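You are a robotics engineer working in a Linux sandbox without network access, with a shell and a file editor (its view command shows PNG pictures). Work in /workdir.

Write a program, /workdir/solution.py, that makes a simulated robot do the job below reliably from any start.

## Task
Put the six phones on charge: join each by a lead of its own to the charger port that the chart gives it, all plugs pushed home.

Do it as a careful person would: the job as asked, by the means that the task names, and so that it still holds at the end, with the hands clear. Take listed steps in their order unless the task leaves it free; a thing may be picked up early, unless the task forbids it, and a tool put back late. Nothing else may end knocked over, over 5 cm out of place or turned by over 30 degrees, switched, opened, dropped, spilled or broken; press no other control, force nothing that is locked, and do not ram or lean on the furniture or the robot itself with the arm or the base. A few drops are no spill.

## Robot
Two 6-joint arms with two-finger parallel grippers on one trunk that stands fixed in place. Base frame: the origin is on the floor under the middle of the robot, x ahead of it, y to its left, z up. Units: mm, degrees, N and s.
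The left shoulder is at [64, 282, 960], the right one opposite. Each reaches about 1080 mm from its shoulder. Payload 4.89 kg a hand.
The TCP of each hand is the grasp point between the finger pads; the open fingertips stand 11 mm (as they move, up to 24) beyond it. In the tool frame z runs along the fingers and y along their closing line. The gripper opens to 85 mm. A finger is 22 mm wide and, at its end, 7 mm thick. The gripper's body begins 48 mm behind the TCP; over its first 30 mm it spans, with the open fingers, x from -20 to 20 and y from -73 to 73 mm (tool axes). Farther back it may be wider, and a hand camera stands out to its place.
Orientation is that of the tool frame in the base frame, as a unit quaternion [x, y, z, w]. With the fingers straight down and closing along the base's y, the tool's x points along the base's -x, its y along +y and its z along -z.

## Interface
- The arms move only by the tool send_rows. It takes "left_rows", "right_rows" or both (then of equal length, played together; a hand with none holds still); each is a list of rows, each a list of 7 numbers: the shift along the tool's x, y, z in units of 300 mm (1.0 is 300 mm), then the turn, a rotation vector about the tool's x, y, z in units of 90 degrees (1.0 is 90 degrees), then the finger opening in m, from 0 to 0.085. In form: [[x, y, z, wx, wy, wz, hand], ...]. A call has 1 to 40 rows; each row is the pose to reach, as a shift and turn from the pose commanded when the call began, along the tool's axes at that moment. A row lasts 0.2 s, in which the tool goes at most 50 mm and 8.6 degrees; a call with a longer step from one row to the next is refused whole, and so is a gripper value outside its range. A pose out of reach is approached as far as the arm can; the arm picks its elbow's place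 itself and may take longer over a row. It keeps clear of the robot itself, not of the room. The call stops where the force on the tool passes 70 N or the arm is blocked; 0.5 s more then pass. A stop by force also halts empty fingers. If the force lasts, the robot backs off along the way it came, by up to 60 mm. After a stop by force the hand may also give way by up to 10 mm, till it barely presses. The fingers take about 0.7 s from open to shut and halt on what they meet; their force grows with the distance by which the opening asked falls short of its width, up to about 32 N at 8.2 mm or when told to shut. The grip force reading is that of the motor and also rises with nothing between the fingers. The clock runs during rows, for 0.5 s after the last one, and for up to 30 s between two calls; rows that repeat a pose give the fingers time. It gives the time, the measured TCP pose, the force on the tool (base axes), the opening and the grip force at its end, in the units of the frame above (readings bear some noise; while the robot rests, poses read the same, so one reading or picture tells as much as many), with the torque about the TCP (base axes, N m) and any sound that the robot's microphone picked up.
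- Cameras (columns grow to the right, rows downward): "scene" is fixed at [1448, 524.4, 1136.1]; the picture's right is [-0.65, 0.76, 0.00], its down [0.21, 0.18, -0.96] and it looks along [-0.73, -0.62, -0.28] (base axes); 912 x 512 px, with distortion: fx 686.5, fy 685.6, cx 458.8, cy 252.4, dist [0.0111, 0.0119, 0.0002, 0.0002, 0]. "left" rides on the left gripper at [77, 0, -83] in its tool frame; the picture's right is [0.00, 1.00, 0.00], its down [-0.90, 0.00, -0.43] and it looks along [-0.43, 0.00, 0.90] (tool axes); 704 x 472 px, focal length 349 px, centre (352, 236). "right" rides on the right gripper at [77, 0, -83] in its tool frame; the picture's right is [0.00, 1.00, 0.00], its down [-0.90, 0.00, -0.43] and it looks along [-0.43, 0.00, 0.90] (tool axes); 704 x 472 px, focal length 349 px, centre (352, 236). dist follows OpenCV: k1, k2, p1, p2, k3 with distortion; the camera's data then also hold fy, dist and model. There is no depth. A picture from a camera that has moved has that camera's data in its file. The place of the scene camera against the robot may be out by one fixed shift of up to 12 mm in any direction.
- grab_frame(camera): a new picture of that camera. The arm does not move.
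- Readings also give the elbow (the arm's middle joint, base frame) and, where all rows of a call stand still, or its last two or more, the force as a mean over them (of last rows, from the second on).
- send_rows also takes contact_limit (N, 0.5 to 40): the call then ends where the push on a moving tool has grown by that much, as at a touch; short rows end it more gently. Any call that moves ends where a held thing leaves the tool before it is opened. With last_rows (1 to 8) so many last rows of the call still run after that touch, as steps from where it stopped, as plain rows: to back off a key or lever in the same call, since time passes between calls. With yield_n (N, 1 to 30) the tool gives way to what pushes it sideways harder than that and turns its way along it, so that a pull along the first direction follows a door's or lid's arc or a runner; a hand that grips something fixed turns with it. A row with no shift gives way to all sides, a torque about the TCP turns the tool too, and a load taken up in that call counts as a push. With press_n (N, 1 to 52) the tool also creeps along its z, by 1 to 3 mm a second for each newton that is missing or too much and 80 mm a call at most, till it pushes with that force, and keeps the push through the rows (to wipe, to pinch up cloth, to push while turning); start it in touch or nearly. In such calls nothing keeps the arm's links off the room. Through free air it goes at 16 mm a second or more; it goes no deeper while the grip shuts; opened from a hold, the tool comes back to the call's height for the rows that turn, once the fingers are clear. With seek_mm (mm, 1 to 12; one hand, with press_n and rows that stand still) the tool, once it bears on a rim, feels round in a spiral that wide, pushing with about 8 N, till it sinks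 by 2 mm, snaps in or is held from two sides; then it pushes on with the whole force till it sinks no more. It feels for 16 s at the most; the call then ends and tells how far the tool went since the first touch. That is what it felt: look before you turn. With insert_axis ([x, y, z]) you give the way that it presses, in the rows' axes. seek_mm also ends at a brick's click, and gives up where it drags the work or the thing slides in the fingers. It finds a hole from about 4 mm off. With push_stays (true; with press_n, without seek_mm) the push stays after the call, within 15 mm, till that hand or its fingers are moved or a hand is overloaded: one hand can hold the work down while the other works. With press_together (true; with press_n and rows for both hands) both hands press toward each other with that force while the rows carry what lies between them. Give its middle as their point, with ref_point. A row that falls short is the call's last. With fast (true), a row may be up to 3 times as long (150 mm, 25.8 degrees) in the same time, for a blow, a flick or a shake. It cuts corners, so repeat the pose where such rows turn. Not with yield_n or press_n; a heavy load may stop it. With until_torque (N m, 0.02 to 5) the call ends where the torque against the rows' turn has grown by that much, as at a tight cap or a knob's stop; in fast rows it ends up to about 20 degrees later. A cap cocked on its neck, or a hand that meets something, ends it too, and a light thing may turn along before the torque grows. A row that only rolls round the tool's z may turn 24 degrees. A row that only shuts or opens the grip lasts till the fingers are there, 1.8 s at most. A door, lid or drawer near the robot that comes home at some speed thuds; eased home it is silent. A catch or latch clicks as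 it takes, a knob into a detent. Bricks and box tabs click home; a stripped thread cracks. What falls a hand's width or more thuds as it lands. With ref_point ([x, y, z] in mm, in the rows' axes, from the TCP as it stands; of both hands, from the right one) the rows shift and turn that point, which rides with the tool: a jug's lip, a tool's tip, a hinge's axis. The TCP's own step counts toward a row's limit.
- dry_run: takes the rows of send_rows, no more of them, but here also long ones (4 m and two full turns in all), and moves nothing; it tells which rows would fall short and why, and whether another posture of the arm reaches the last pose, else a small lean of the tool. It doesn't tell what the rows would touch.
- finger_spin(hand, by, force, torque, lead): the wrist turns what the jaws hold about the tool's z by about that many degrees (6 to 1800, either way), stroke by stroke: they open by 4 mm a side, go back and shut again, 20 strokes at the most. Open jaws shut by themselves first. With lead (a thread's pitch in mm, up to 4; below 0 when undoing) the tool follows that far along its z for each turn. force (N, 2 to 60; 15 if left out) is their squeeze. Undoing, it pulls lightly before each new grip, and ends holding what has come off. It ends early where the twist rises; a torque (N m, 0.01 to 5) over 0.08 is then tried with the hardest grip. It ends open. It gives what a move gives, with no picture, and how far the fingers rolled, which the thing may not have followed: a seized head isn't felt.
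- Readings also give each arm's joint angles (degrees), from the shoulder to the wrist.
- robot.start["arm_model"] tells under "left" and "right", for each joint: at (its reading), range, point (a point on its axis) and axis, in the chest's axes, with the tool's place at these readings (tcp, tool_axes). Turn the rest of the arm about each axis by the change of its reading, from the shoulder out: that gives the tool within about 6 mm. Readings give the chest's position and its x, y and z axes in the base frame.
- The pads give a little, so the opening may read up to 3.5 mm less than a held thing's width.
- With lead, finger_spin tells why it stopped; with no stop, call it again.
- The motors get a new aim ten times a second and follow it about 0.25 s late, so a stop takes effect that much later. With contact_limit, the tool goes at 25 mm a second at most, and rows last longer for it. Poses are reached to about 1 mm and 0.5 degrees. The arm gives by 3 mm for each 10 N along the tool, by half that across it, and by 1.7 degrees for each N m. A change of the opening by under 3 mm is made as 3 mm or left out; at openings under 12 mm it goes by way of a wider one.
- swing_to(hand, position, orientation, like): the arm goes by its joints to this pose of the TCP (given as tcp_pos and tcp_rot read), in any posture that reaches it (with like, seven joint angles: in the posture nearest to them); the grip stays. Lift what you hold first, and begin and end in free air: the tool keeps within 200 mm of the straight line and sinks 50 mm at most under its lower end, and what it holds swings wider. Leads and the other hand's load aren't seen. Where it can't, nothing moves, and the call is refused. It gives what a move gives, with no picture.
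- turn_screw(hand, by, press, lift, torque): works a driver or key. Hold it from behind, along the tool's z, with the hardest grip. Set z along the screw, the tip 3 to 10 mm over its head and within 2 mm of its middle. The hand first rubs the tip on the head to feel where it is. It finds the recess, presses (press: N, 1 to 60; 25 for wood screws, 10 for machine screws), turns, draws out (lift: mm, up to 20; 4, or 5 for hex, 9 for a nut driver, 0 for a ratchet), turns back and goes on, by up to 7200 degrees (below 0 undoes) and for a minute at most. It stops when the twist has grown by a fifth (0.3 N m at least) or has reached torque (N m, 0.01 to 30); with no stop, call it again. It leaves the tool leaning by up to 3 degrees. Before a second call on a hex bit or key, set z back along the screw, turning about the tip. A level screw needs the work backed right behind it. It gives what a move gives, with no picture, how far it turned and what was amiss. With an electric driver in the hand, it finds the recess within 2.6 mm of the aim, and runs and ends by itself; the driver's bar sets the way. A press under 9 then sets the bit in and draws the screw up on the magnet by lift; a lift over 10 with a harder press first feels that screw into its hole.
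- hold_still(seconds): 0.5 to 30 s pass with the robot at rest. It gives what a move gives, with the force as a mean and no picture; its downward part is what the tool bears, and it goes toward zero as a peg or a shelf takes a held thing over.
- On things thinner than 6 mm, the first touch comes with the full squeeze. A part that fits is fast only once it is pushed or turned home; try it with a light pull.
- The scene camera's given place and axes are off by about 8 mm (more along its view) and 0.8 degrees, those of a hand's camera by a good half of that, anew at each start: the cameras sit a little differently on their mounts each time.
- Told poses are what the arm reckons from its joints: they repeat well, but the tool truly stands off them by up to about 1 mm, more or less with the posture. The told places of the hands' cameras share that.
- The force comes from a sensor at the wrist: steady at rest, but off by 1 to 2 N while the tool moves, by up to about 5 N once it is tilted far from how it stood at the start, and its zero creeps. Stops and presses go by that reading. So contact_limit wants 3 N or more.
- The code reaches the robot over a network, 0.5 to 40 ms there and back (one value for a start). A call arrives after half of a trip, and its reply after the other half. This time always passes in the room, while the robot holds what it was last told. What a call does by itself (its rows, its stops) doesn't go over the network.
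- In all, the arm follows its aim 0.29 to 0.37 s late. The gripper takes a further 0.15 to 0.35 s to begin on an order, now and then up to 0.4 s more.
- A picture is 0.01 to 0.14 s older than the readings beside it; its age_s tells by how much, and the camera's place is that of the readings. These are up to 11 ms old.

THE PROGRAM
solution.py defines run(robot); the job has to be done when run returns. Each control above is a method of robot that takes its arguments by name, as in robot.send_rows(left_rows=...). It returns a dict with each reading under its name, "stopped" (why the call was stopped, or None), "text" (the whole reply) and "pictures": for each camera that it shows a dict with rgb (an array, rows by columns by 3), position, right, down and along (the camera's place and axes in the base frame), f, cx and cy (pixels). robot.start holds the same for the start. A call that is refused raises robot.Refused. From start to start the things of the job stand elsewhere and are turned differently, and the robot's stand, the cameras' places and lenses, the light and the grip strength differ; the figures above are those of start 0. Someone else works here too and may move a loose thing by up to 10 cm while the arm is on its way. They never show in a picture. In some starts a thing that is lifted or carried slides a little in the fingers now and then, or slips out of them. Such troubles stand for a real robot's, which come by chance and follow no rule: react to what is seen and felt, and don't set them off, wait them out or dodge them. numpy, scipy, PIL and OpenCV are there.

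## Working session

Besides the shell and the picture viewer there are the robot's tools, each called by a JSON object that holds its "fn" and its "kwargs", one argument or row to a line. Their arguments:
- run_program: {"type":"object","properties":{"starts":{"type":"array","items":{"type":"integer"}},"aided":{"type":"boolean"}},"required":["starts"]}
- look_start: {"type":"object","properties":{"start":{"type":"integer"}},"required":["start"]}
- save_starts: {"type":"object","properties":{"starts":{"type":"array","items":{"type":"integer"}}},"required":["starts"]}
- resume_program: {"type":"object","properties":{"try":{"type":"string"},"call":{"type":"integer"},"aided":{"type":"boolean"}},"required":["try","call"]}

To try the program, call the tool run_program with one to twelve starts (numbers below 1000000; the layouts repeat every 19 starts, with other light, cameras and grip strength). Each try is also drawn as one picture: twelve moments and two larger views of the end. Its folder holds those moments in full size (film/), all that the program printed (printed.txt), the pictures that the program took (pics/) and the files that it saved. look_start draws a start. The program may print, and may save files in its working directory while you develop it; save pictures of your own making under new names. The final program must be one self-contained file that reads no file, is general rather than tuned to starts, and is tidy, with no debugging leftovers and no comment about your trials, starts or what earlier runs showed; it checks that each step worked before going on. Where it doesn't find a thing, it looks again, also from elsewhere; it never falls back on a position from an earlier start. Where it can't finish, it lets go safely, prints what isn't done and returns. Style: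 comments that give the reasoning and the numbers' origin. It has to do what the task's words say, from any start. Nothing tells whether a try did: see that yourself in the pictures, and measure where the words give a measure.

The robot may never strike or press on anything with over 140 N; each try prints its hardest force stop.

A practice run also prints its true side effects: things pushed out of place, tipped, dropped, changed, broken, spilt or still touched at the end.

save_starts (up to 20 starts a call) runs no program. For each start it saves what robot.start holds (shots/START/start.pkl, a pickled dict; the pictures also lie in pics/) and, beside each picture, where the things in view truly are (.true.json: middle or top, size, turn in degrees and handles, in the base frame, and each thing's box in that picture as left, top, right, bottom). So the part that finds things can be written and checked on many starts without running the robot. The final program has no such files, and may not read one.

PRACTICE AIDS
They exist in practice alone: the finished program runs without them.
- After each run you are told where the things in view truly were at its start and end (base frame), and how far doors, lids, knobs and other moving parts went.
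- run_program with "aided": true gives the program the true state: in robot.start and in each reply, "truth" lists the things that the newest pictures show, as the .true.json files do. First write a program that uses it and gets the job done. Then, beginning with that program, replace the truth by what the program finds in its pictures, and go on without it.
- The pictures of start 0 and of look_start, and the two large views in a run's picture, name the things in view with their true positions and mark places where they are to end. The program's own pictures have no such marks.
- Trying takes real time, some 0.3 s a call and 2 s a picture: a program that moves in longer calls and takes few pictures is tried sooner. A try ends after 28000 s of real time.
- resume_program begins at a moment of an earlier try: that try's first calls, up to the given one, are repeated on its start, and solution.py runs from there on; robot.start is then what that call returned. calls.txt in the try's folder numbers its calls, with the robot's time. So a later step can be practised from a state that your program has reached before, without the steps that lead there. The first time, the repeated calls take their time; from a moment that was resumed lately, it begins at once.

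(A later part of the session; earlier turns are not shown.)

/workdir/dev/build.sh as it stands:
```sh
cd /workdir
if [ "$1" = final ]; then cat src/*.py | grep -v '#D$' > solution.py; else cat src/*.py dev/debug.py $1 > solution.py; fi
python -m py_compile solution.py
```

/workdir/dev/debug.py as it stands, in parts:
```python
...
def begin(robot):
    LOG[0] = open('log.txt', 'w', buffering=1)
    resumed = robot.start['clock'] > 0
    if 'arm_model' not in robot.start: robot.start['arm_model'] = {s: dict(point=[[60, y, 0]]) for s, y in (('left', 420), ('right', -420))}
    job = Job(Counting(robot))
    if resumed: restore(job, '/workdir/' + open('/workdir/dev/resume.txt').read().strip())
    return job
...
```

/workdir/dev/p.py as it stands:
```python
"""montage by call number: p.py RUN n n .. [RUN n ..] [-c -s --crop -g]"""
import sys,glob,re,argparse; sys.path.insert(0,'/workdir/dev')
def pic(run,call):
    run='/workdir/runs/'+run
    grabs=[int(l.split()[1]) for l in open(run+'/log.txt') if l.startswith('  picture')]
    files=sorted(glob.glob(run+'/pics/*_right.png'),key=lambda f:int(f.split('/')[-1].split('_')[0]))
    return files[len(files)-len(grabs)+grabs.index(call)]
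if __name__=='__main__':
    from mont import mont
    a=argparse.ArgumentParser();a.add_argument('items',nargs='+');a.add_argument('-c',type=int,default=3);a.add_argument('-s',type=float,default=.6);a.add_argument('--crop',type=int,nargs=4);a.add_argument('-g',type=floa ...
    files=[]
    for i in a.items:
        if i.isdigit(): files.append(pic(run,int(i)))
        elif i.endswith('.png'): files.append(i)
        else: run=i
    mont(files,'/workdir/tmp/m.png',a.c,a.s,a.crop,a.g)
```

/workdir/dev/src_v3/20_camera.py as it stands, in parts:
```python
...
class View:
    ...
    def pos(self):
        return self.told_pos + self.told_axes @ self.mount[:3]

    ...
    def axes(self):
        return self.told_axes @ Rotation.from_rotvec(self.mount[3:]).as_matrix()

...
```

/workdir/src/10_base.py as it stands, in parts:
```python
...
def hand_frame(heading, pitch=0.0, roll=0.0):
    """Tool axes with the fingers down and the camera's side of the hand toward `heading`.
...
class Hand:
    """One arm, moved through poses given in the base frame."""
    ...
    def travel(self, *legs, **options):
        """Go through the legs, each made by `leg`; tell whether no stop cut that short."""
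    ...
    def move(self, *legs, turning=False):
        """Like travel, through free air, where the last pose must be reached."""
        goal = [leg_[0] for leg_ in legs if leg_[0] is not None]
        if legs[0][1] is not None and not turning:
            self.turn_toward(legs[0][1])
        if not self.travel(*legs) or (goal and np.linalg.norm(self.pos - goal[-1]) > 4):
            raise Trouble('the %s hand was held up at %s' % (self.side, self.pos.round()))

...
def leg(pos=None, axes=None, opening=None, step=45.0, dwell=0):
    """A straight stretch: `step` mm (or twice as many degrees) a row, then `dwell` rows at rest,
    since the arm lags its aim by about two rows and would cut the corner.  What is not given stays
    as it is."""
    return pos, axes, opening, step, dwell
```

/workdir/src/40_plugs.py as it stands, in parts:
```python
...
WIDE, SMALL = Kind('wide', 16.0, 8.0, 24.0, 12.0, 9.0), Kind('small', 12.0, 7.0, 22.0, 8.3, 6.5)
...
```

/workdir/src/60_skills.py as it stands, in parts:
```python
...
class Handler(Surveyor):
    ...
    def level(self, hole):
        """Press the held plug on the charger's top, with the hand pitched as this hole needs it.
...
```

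```bash
cd /workdir; for s in 0 10 3 6; do python dev/s.py 029_start$s | sed -E 's/ OK\[?[-0-9 .]*\]/ OK/; s/ OK \[[-0-9 .]*\]/ OK/; s/(ins\[[0-9]+\]) \[[-0-9 .]*\] (89|90|91).0 (89|90|91)/\1/; s/before level \[[-0-9 .]*\] [0-9.]+ //'; done
```

```text
S21[23] ww(851,-29,97 q0.69)>port2[25][27] q0.72 take0,0,0 e-16 ins[36] t9.4 OK
S40[42] sw(815,-37,99 q0.66)>phone3[44][46] q0.74 take0,0,0 e16 ins[55] t7.9 OK
S59[61] wb(933,-37,96 q0.68)>port3[63][65] q0.70 take0,15,4 e-22[73] 100 level 25 15 5 1.8 ins[78] t9.9 OK
S82[84] ?sb(888,-27,87 q0.68)>phone6[86][88] q0.50 z747.1 t19.4 other 0.55 shift sb(884,-57,112>(900,-42,105 sl0,-15,6 e22
S93[95] ?sb(900,-42,105 q0.50)>phone6[97][99] q0.62 shift sb(885,-59,115>(900,-42,105 sl0,-30,6 e22
S104[106] sb(896,-49,123 q0.66)>phone6[108][110] q0.73 take0,-5,0 e0 TROUBLE the fingers closed to 0.0 mm on the small plug
S118[120] sb(895,-50,124 q0.69)>phone6[122][124] q0.74 shift sb(895,-49,124>(905,-37,105 sl0,0,6 e16
S129[131] sb(902,-45,128 q0.69)>phone6[133][135] q0.74 take-5,0,2 e-16 ins[144] t7.1 OK
S148[150] ww(1009,-21,138 q0.72)>port1[152][154] q0.76 shift ww(1008,-20,138>(910,18,105 sl0,-15,30 e-22
S160[162] ww(949,3,110 q0.58)>port1[164][166] q0.59 take-15,25,8 e-28[174] 104 level 120 25 10 3.9 ins[179] t9.2 OK
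S183[185] sw(937,-58,93 q0.59)>phone5[187][189] q0.53 z751.7 t-48.0 other 0.52 shift sw(936,-57,81>(950,-42,81 sl0,0,18 e16
S194[196] sw(937,-58,93 q0.59)>phone5[198][200] q0.55 other 0.52 shift sw(937,-58,91>(930,-17,91 sl0,0,12 e0
S205[207] sw(952,-55,108 q0.71)>phone5[209][211] q0.73 take-20,15,6 e-16[220] 99 level 115 15 5 -2.2 STOP:and): the held thing left the tool; the comma TROUBLE the fingers are 0.0 mm apart with the small plug
S224[226] ?sw(906,-96,108 q0.73)>phone5[228][230] q0.46 z769.3 t-18.8 other 0.46 shift sw(910,-53,87>(900,-17,87 sl8,-30,42 e-16
S235[237] ?sw(900,-17,87 q0.46)>phone5[239][241] q0.35 z795.1 t9.6 TROUBLE the small plug is not where it was seen
S242[244] ?sw(900,-17,87 q0.46)>phone5[246][248] q0.45 z745.7 t11.7 other 0.39 take15,10,0 TROUBLE the right hand was held up at [861. 56. 866.]
S251[253] ?sw(882,61,311 q0.45 z745.7 t11.7)>phone5[255][257] q0.45 z745.7 t11.7 other 0.39 TROUBLE the small plug is not where it was seen
S258[260] ?sw(882,61,311 q0.45 z745.7 t11.7)>phone5[262][264] q0.30 z811.4 t-26.6 other 0.28 TROUBLE the small plug is not where it was seen
S265[267] ?sw(882,61,311 q0.45 z745.7 t11.7)>phone5[269][271] q0.38 z752.3 t9.3 other 0.33 TROUBLE the small plug is not where it was seen[272]

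S21[23] ww(844,5,94 q0.74)>port2[25][27] q0.72 take0,0,0 e-16 ins[36] t9.4 OK
S40[42] sw(806,-3,73 q0.76)>phone3[44][46] q0.74 take0,0,0 e16 ins[55] t7.7 OK
S59[61] wb(925,-30,105 q0.69)>port3[63][65] q0.71 take0,5,6 e-16[73] 96 level 25 5 0 1.9 ins[78] t10.1 OK
S82[84] sb(887,-43,126 q0.64)>phone6[86][88] q0.71 shift sb(886,-42,127>(899,-31,105 sl0,0,6 e16
S93[95] sb(891,-40,132 q0.70)>phone6[97][99] q0.72 shift sb(890,-39,132>(899,-26,105 sl0,0,6 e16
S104[106] sb(897,-32,134 q0.69)>phone6[108][110] q0.75 take0,0,2 e-16 ins[119] t7.0 OK
S123[125] ww(1015,-20,93 q0.71)>port1[127][129] q0.73 shift ww(1013,-18,92>(944,-31,92 shift sw(977,-21,93>(919,-26,93[131][133] q0.75 sl0,0,24 e-22
S138[140] ww(1015,-20,93 q0.71)>port1[142][144] q0.71 shift ww(1014,-18,92>(944,-31,92 sl0,0,36 e-22
S150[152] ww(941,-34,90 q0.72)>port1[154][156] q0.72 shift ww(940,-33,89>(924,-41,89 shift sw(916,-27,84>(899,-31,84[158][160] q0.71 sl0,0,12 e-16
S165[167] ww(941,-34,88 q0.71)>port1 shift sw(898,-32,83>(909,-16,83[169][171] q0.72 sl0,0,12 e16
S176[178] ww(941,-34,87 q0.72)>port1[180][182] q0.72 take-5,15,4 e-22[190] 95 level 120 15 10 1.4 ins[195] t9.2 OK
S199[201] ?sw(910,-17,86 q0.69)>phone5[203][205] q0.34 z763.9 t-10.3 other 0.26 TROUBLE the small plug is not where it was seen
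S206[208] ?sw(910,-17,86 q0.69)>phone5[210][212] q0.36 z745.2 t-14.4 other 0.33 TROUBLE the small plug is not where it was seen
S213[215] ?sw(910,-17,86 q0.69)>phone5[217][219] q0.40 z761.5 t-5.3 other 0.31 TROUBLE the small plug is not where it was seen
S220[222] ?sw(910,-17,86 q0.69)>phone5[224][226] q0.31 z756.7 t0.0 other 0.28 TROUBLE the small plug is not where it was seen
S228[230] ?sw(910,-17,86 q0.69)>phone5[232][234] q0.33 z760.1 t-9.1 other 0.27 TROUBLE the small plug is not where it was seen
S236[238] ?sw(910,-17,86 q0.69)>phone5[240][242] q0.47 z743.5 t5.5 other 0.45 take0,0,0 e16 TROUBLE the fingers closed to 2.5 mm on the small plug
S250[253] HEARD: pop'] ins[260] t6.4 OK
S264[266] ?sw(716,111,268 q0.47 z743.5 t5.5)>phone5[268][270] q0.50 z743.7 t6.2 take0,0,0 e-16 TROUBLE the fingers closed to 3.9 mm on the small plug[277]

S21[23] ww(845,5,88 q0.69)>port2[25][27] q0.70 take0,0,0 e22 ins[36] t9.3 OK
S40[42] sw(806,3,68 q0.70)>phone3[44][46] q0.72 take0,0,0 e16 ins[55] t7.9 OK
S59[61] wb(928,7,68 q0.71)>port3[63][65] q0.71 z743.7 t4.3 take0,10,2 e-22[73] 97 level 25 10 5 1.5 ins[78] t10.7 OK
S82[84] sb(811,-5,71 q0.70)>phone6[86][88] q0.74 take0,0,0 e-16 ins[97] t7.6 OK
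S101[103] ww(1031,-10,132 q0.69)>port1[105][107] q0.72 shift ww(1031,-10,131>(905,33,105 sl0,0,42 e-22 TROUBLE the way to the wide plug is barred
S112[114] ww(1031,-10,131 q0.68)>port1[116][118] q0.72 shift ww(1031,-9,131>(895,43,105 sl0,0,42 e-22 TROUBLE the way to the wide plug is barred
S123[125] ww(1031,-10,132 q0.67)>port1[127][129] q0.72 shift ww(1030,-9,131>(885,48,105 sl0,0,42 e-22 TROUBLE the way to the wide plug is barred
S134[136] ww(1031,-10,132 q0.69)>port1[138][140] q0.72 shift ww(1030,-9,130>(875,58,105 sl0,0,42 e-22 TROUBLE the way to the wide plug is barred
S145[147] ww(1031,-10,131 q0.67)>port1[149][151] q0.72 shift ww(1031,-10,130>(910,-37,105 shift sw(998,-32,138>(890,-17,105[153][155] q0.75 sl0,0,30 e0
S160[162] ww(1031,-10,132 q0.67)>port1[164][166] q0.72 shift ww(1031,-9,131>(870,53,105 sl0,0,42 e-22 TROUBLE the way to the wide plug is barred
S171[173] HEARD: pop'] ins[180] t8.1 OK
S184[186] ?wb(771,-19,98 q0.73)>port4[188][190] q0.68 take0,0,0 e-16 ins side-43[199] [-0.5 0.5 1.7] 90.0 90 t10.0 OK
S203[205] sb(734,-27,111 q0.70)>phone4[207][209] q0.74 take0,0,0 e16 ins[218] t7.4 OK
S222[224] ww(1031,-10,133 q0.67)>port1[226][228] q0.72 shift ww(1030,-9,131>(885,18,105 sl0,-15,42 e-16
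S234[236] ?ww(961,4,119 q0.72)>port1[238][240] q0.60 shift ww(967,2,114>(905,-37,105 sl0,-15,24 e-28
S246[248] ww(1021,27,153 q0.71)>port1[250][252] q0.71 shift ww(1020,28,152>(905,-22,105 sl0,-30,42 e-22
S258[260] ?ww(956,-0,126 q0.71)>port1[262][264] q0.56 other 0.47 shift ww(959,-2,115>(910,-37,105 sl0,0,24 e16
S270[272] ?ww(910,-37,105 q0.56)>port1[274][276] q0.52 other 0.47 take-5,15,4 e-28 TROUBLE something lies beside the wide plug
S282[284] wb(631,51,114 q0.71)>port6[286][288] q0.71 take0,0,0 e-16 ins[297] t9.8 OK
S301[303] sb(596,24,51 q0.69)>phone2[305][307] q0.72 take0,0,0 e16 ins[316] t8.6 OK
S320[322] ww(698,-4,95 q0.66)>port5[324][326] q0.69 take0,0,0 e22 ins[335] [-0.1 0. 1.1] 90.0 92 t9.4 OK
S339[341] sw(661,-12,79 q0.58)>phone1[343][345] q0.67 take0,0,0 e-16 ins[354] t7.0 OK
S358[360] ww(957,-23,100 q0.67)>port1 shift sw(930,-53,105>(920,-17,105[362][364] q0.68 other 0.66 sl0,0,12 e16
S369[371] ww(956,-23,104 q0.64)>port1[373][375] q0.65 take-10,15,10 e-22[383] 94 level 120 15 10 3.1 ins[388] [-0.4 -2.8 0.6] 90.0 88 t6.8 OK
S392[394] ?sw(920,-19,106 q0.62)>phone5[396][398] q0.33 z770.1 t-21.6 other 0.32 TROUBLE the small plug is not where it was seen[399]

S21[23] ww(837,-35,85 q0.77)>port2[25][27] q0.70 take0,0,0 e22 ins[36] t9.6 OK
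S40[42] sw(798,-37,57 q0.77)>phone3[44][46] q0.72 take0,0,0 e16 ins[55] t7.8 OK
S59[61] wb(948,-76,87 q0.72)>port3[63][65] q0.72 take0,15,2 e-22 ins[74] t9.8 OK
S78[80] sb(904,-76,144 q0.74)>phone6[82][84] q0.75 take0,0,0 e-16 ins[93] t7.0 OK
S97[99] ww(958,19,92 q0.73)>port1[101][103] q0.72 take-15,30,2 e-22[111] 109 level 120 30 10 2.6 ins[116] t10.3 OK
S120[122] sw(899,15,359 q0.69)>phone5[124][126] q0.70 take0,10,0 TROUBLE the right hand was held up at [886. -1. 866.]
S129[131] sw(899,15,359 q0.70)>phone5[133][135] q0.70 take0,10,0 TROUBLE the right hand was held up at [886. -2. 866.]
S138[140] sw(899,15,359 q0.67)>phone5[142][144] q0.71 shift sw(900,15,359>(891,28,49 sl0,120,12 e-16
S149[151] sw(893,25,14 q0.71)>phone5[153][155] q0.66 other 0.56 take-5,10,0 TROUBLE the right hand was held up at [874. 41. 862.]
S158[160] sw(892,25,13 q0.72)>phone5[162][164] q0.66 take-5,10,0 TROUBLE the right hand was held up at [874. 42. 862.]
S167[169] sw(893,25,13 q0.70)>phone5[171][173] q0.66 shift sw(893,25,13>(886,38,60 sl0,60,12 e-22
S178[180] sw(887,35,15 q0.75)>phone5[182][184] q0.73 take-5,10,0 TROUBLE the right hand was held up at [867. 51. 862.]
S187[189] sw(887,35,15 q0.78)>phone5[191][193] q0.73 take-10,10,0 TROUBLE the right hand was held up at [861. 47. 870.]
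S196[198] HEARD: pop'] ins[205] t6.5 OK
S209[211] sw(885,36,11 q0.77)>phone5[213][215] q0.75 shift sw(886,36,12>(901,38,60 sl0,60,12 e16
S220[222] sw(891,34,18 q0.77)>phone5[224][226] q0.74 take-10,10,0 e16 TROUBLE the right hand was held up at [892. -48. 857.][236]
```

```bash
cd /workdir && sed -n '/-- state 205/,/-- state 224/p' runs/029_start0/log.txt | cut -c1-150 | tail -21; echo; sed -n '/-- state 153/,/-- state 171/p' runs/027_start10/log.txt | cut -c1-150 | tail -18 | head -15; echo; sed -n '/-- state 101/,/-- state 112/p' runs/029_start3/log.txt | cut -c1-170 | tail -9; echo;  sed -n '/-- state 120/,/-- state 129/p' runs/029_start6/log.txt | cut -c1-170 | tail -7; tail -6 runs/029_start6/log.txt | cut -c1-170
```

```text
   truth small white plug [ 0.7 -0.6 -0.5] 107.0 tilt 0
take sw(951,-54,108 q0.73) -20 15 6
    r 6 aim [929.4 -66.9 810.6] at [928.8 -67.  810.8] F [ 0.5 -0.4 -0.4] gap 0.0 t 398.3  
    r 14 aim [948.6 -53.2 777. ] at [948.5 -53.4 777. ] F [ 0.1  0.  -0.9] gap 0.0 t 401.8  
  entry -16 [-0.1 -0.2  0. ]
    r 1 aim [948.5 -53.3 777. ] at [949.1 -53.3 777.8] F [ 2.2  1.  -0.1] gap 29.6 t 403.4  
    r 5 aim [948.6 -53.2 768.5] at [949.4 -53.3 771.2] F [2.9 0.6 0.9] gap 29.6 t 405.2 stopped in row 5 (right hand): the force on the tool changed b
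    r 1 aim [949.4 -53.3 771.2] at [949.4 -53.3 771.3] F [2.7 0.9 0.7] gap 29.6 t 406.1  
    r 1 aim [949.4 -53.3 771.3] at [949.  -53.2 771. ] F [ 0.2 -0.3 -0.6] gap 12.0 t 407.6  
hold [-18.7  -0.   23.6] 12.0
    r 5 aim [938.9 -53.2 856.8] at [938.5 -53.6 856.7] F [ 0.3  0.2 -1.3] gap 12.0 t 411.8  
    r 6 aim [909.6 -90.1 830.5] at [909.2 -90.6 830.2] F [ 0.   0.1 -0.3] gap 12.0 t 413.7  
  picture 220
   in hand before level [-0.1 -2.5 -1.1] 90.0 99 [798.0, 810.0]
    r 13 aim [909.5 -90.2 830.4] at [909.5 -90.4 816.6] F [-8.8 -2.7 34. ] gap 4.8 t 417.1  
level 115 15 5 -2.2
    r 7 aim [909.6 -90.1 856.8] at [909.9 -90.2 850.1] F [ 0.2 -0.2 -0.6] gap 0.0 t 419.1 stopped in row 7 (right hand): the held thing left the tool;
TROUBLE the fingers are 0.0 mm apart with the small plug
    r 1 aim [909.9 -90.2 850.1] at [909.8 -90.1 850. ] F [ 0.3 -0.1 -0.9] gap 10.1 t 420.6  
    r 3 aim [909.8 -90.1 856.8] at [909.8 -90.1 856.9] F [-0.3 -0.2 -0.5] gap 10.1 t 421.9  
-- state 224

    r 9 aim [890.9  -0.2 811.8] at [891.1  -0.  812.2] F [ 0.3 -0.4 -0.4] gap 0.0 t 285.1  
    r 14 aim [908.3   8.5 778. ] at [907.6   8.6 777.4] F [ 0.1 -1.2 -0.9] gap 0.0 t 288.5  
  entry -16 [-0.7  0.1 -0.6]
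    r 1 aim [908.1   8.6 777.8] at [907.7   8.6 777.6] F [ 0.3 -1.2 -0.8] gap 19.9 t 289.9  
    r 5 aim [908.3   8.5 769.5] at [909.3   8.5 769.8] F [-0.4 -0.9 -0.3] gap 19.9 t 291.6  
    r 1 aim [909.3   8.5 769.8] at [909.3   8.5 769.8] F [-0.8 -1.1 -0.6] gap 12.3 t 292.8  
hold [-12.1  -0.   28.9] 12.3
    r 5 aim [888.9   8.5 855.8] at [888.6   9.  855.3] F [ 0.2 -1.1 -0.8] gap 12.3 t 297.0  
    r 12 aim [834.  -93.1 827.2] at [833.8 -93.  826.8] F [ 0.4 -0.7 -0.3] gap 12.3 t 300.1  
  picture 167
   in hand before level [ 1.  -2.6  0.1] 97.0 71 [790.0, 806.0]
    r 13 aim [833.9 -93.  827.1] at [834.1 -92.7 814.1] F [-6.  -1.8 30.8] gap 0.0 t 303.3  
level 40 -15 0 -2.9
    r 7 aim [834.  -93.1 855.8] at [833.9 -93.1 851.5] F [ 0.  -0.3 -0.4] gap 0.0 t 305.1 stopped in row 7 (right hand): the held thing left the tool;
TROUBLE the fingers are 0.0 mm apart with the small plug

slide ww(1031,-10,131 q0.72) [-66.3  22.4] -14 hand 0 0 42
    r 10 aim [988.9 -46.5 797.1] at [989.  -46.1 797.3] F [-1.  -0.1 -0.9] gap 0.0 t 185.4  
    r 14 aim [1023.3  -16.8  771.1] at [1001.6  -35.9  781.6] F [0.8 3.1 2.4] gap 0.0 t 187.3 stopped in row 7 (right hand): the force on the tool changed by as muc 
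    r 15 aim [1023.3  -16.8  771.1] at [1001.1  -36.1  781.3] F [-0.3  0.  -0.6] gap 0.0 t 188.3 stopped in row 3 (right hand): the force on the tool changed by as muc 
  entry -22 [-22.2 -19.3  10.2]
TROUBLE the way to the wide plug is barred
    r 1 aim [1001.1  -36.1  781.3] at [1000.9  -36.4  783.4] F [1.6 1.9 2. ] gap 9.5 t 189.6  
    r 5 aim [952.2 -36.3 855.6] at [951.3 -37.6 852.6] F [-0.6  0.8 -1.4] gap 10.1 t 191.3  
-- state 112

   truth small white plug [-1.4  0.1 -0.9] 359.0 tilt 0
take sw(900,15,359 q0.70) 0 10 0
    r 14 aim [889.1   1.2 867.8] at [887.4   0.2 866.6] F [0.2 0.7 0.2] gap 85.0 t 219.2  
    r 25 aim [895.   -1.1 810.9] at [885.6  -0.7 866. ] F [0.2 0.1 0.7] gap 0.0 t 221.0  
TROUBLE the right hand was held up at [886.  -1. 866.]
    r 1 aim [885.6  -0.7 866. ] at [885.7  -0.7 866. ] F [0.2 0.1 0.9] gap 10.1 t 222.2  
-- state 129
hold [-16.8   0.   22. ] 12.1
    r 6 aim [877.8  33.6 857.2] at [878.   32.7 857.1] F [ 0.4  1.  -0.1] gap 12.1 t 435.7  
    r 18 aim [878.   32.7 857.1] at [876.5  31.5 857.1] F [ 0.1  0.3 -0.4] gap 12.1 t 438.1  
    r 23 aim [ 910.9 -141.9  828.3] at [891.8 -48.3 857.2] F [0.3 1.3 0.4] gap 12.1 t 440.7  
TROUBLE the right hand was held up at [892. -48. 857.]
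  picture 236
```

```bash
cd /workdir && python dev/p.py 029_start0 84 150 185 211 220 226 029_start10 201 029_start3 103 248 394 029_start6 99 122 -c 4 -s 0.55 --crop 60 0 704 400
```

```text
(no output)
```

View /workdir/tmp/m.png

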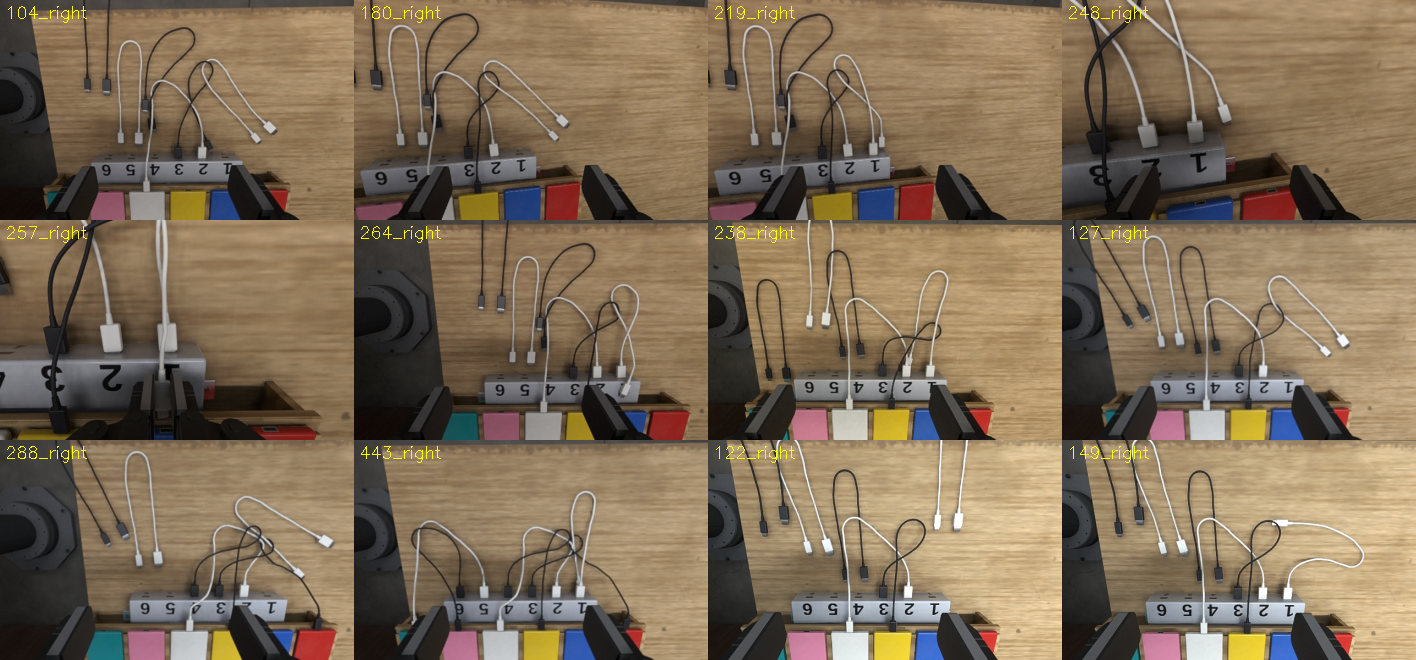

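```bash
cd /workdir
cat > dev/x4.py <<'E'

def run(robot):
    job = begin(robot); hand = job.hand
    Hand(job.robot, 'left').move(leg([520, 460, 1100]))
    hand.move(leg([540, -200, 1100]), leg([560, -130, 1100], hand_frame(135)))
    hand.move(leg([880, 10, 900], hand_frame(149)))
    orig = robot.send_rows
    def spy(**kw):
        r = orig(**kw); spy.r = r; return r
    job.robot.send_rows = spy
    for h in (200, 254, 300, 340, 359, 300, 228, 90):
        hand.travel(leg([880, 10, 900], hand_frame(h), dwell=2))
        r = spy.r
        print(h, '%.0f' % (np.degrees(np.arctan2(hand.axes[1, 0], hand.axes[0, 0])) % 360), hand.pos.round(), r['right_joint angles'], [l[:200] for l in r['text'].splitlines() if not l.startswith(('left', 'right', 'chest', 'clock'))])
    print(robot.start['arm_model']['right']['range'])
E
sh dev/build.sh dev/x4.py
```

```text
(no output)
```

{"fn": "run_program", "kwargs": {
  "starts": [6],
  "aided": true
}}

```text
start 6: the program crashed; ended at 7 s after 3 calls; force stops 0; side effects: none; picture: runs/030_start6/film.png
truly, at the start (base frame, mm): white charging lead middle [935.0, 124.0, 741.0]; wide white plug middle [956.0, 13.0, 744.0], turned -179.0 degrees; small white plug middle [918.0, 13.0, 743.0], turned -179.0 degrees; black charging lead middle [939.0, 30.0, 743.0]; wide black plug middle [946.0, -81.0, 744.0], turned 176.0 degrees; small black plug middle [908.0, -78.0, 743.0], turned 176.0 degrees; white charging lead middle [827.0, 74.0, 742.0]; wide white plug middle [836.0, -39.0, 744.0], turned 175.0 degrees; small white plug middle [798.0, -35.0, 743.0], turned 175.0 degrees; black charging lead middle [752.0, 21.0, 742.0]; wide black plug middle [782.0, -88.0, 744.0], turned -175.0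 degrees; small black plug middle [744.0, -91.0, 743.0], turned -175.0 degrees; white charging lead middle [667.0, 73.0, 742.0]; wide white plug middle [713.0, -33.0, 744.0], turned -164.0 degrees; small white plug middle [674.0, -36.0, 743.0], turned -169.0 degrees; black charging lead middle [603.0, 123.0, 742.0]
truly, at the end (base frame, mm): white charging lead middle [935.0, 124.0, 741.0]; wide white plug middle [956.0, 13.0, 744.0], turned -179.0 degrees; small white plug middle [918.0, 13.0, 743.0], turned -179.0 degrees; black charging lead middle [939.0, 30.0, 743.0]; wide black plug middle [946.0, -81.0, 744.0], turned 176.0 degrees; small black plug middle [908.0, -78.0, 743.0], turned 176.0 degrees; white charging lead middle [827.0, 74.0, 742.0]; wide white plug middle [836.0, -39.0, 744.0], turned 175.0 degrees; small white plug middle [798.0, -35.0, 743.0], turned 175.0 degrees; black charging lead middle [752.0, 21.0, 742.0]; wide black plug middle [782.0, -88.0, 744.0], turned -175.0 degrees; small black plug middle [744.0, -91.0, 743.0], turned -175.0 degrees; white charging lead middle [667.0, 73.0, 742.0]; wide white plug middle [713.0, -33.0, 744.0], turned -164.0 degrees; small white plug middle [674.0, -36.0, 743.0], turned -169.0 degrees; black charging lead middle [603.0, 123.0, 742.0]
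Traceback (most recent call last):
  File "solution.py", line 1705, in run
    hand.move(leg([880, 10, 900], hand_frame(149)))
    ~~~~~~~~~^^^^^^^^^^^^^^^^^^^^^^^^^^^^^^^^^^^^^^
  File "solution.py", line 140, in move
    raise Trouble('the %s hand was held up at %s' % (self.side, self.pos.round()))
<run_path>.Trouble: the right hand was held up at [861.   2. 910.]
```

```bash
cd /workdir; ls; wc -l src/*.py
```

```text
__pycache__
dev
pics
runs
shots
solution.py
src
start0
tmp
  160 src/10_base.py
  112 src/20_camera.py
  132 src/30_station.py
   97 src/35_chart.py
  261 src/40_plugs.py
  146 src/50_survey.py
  463 src/60_skills.py
  269 src/70_job.py
 1640 total
```

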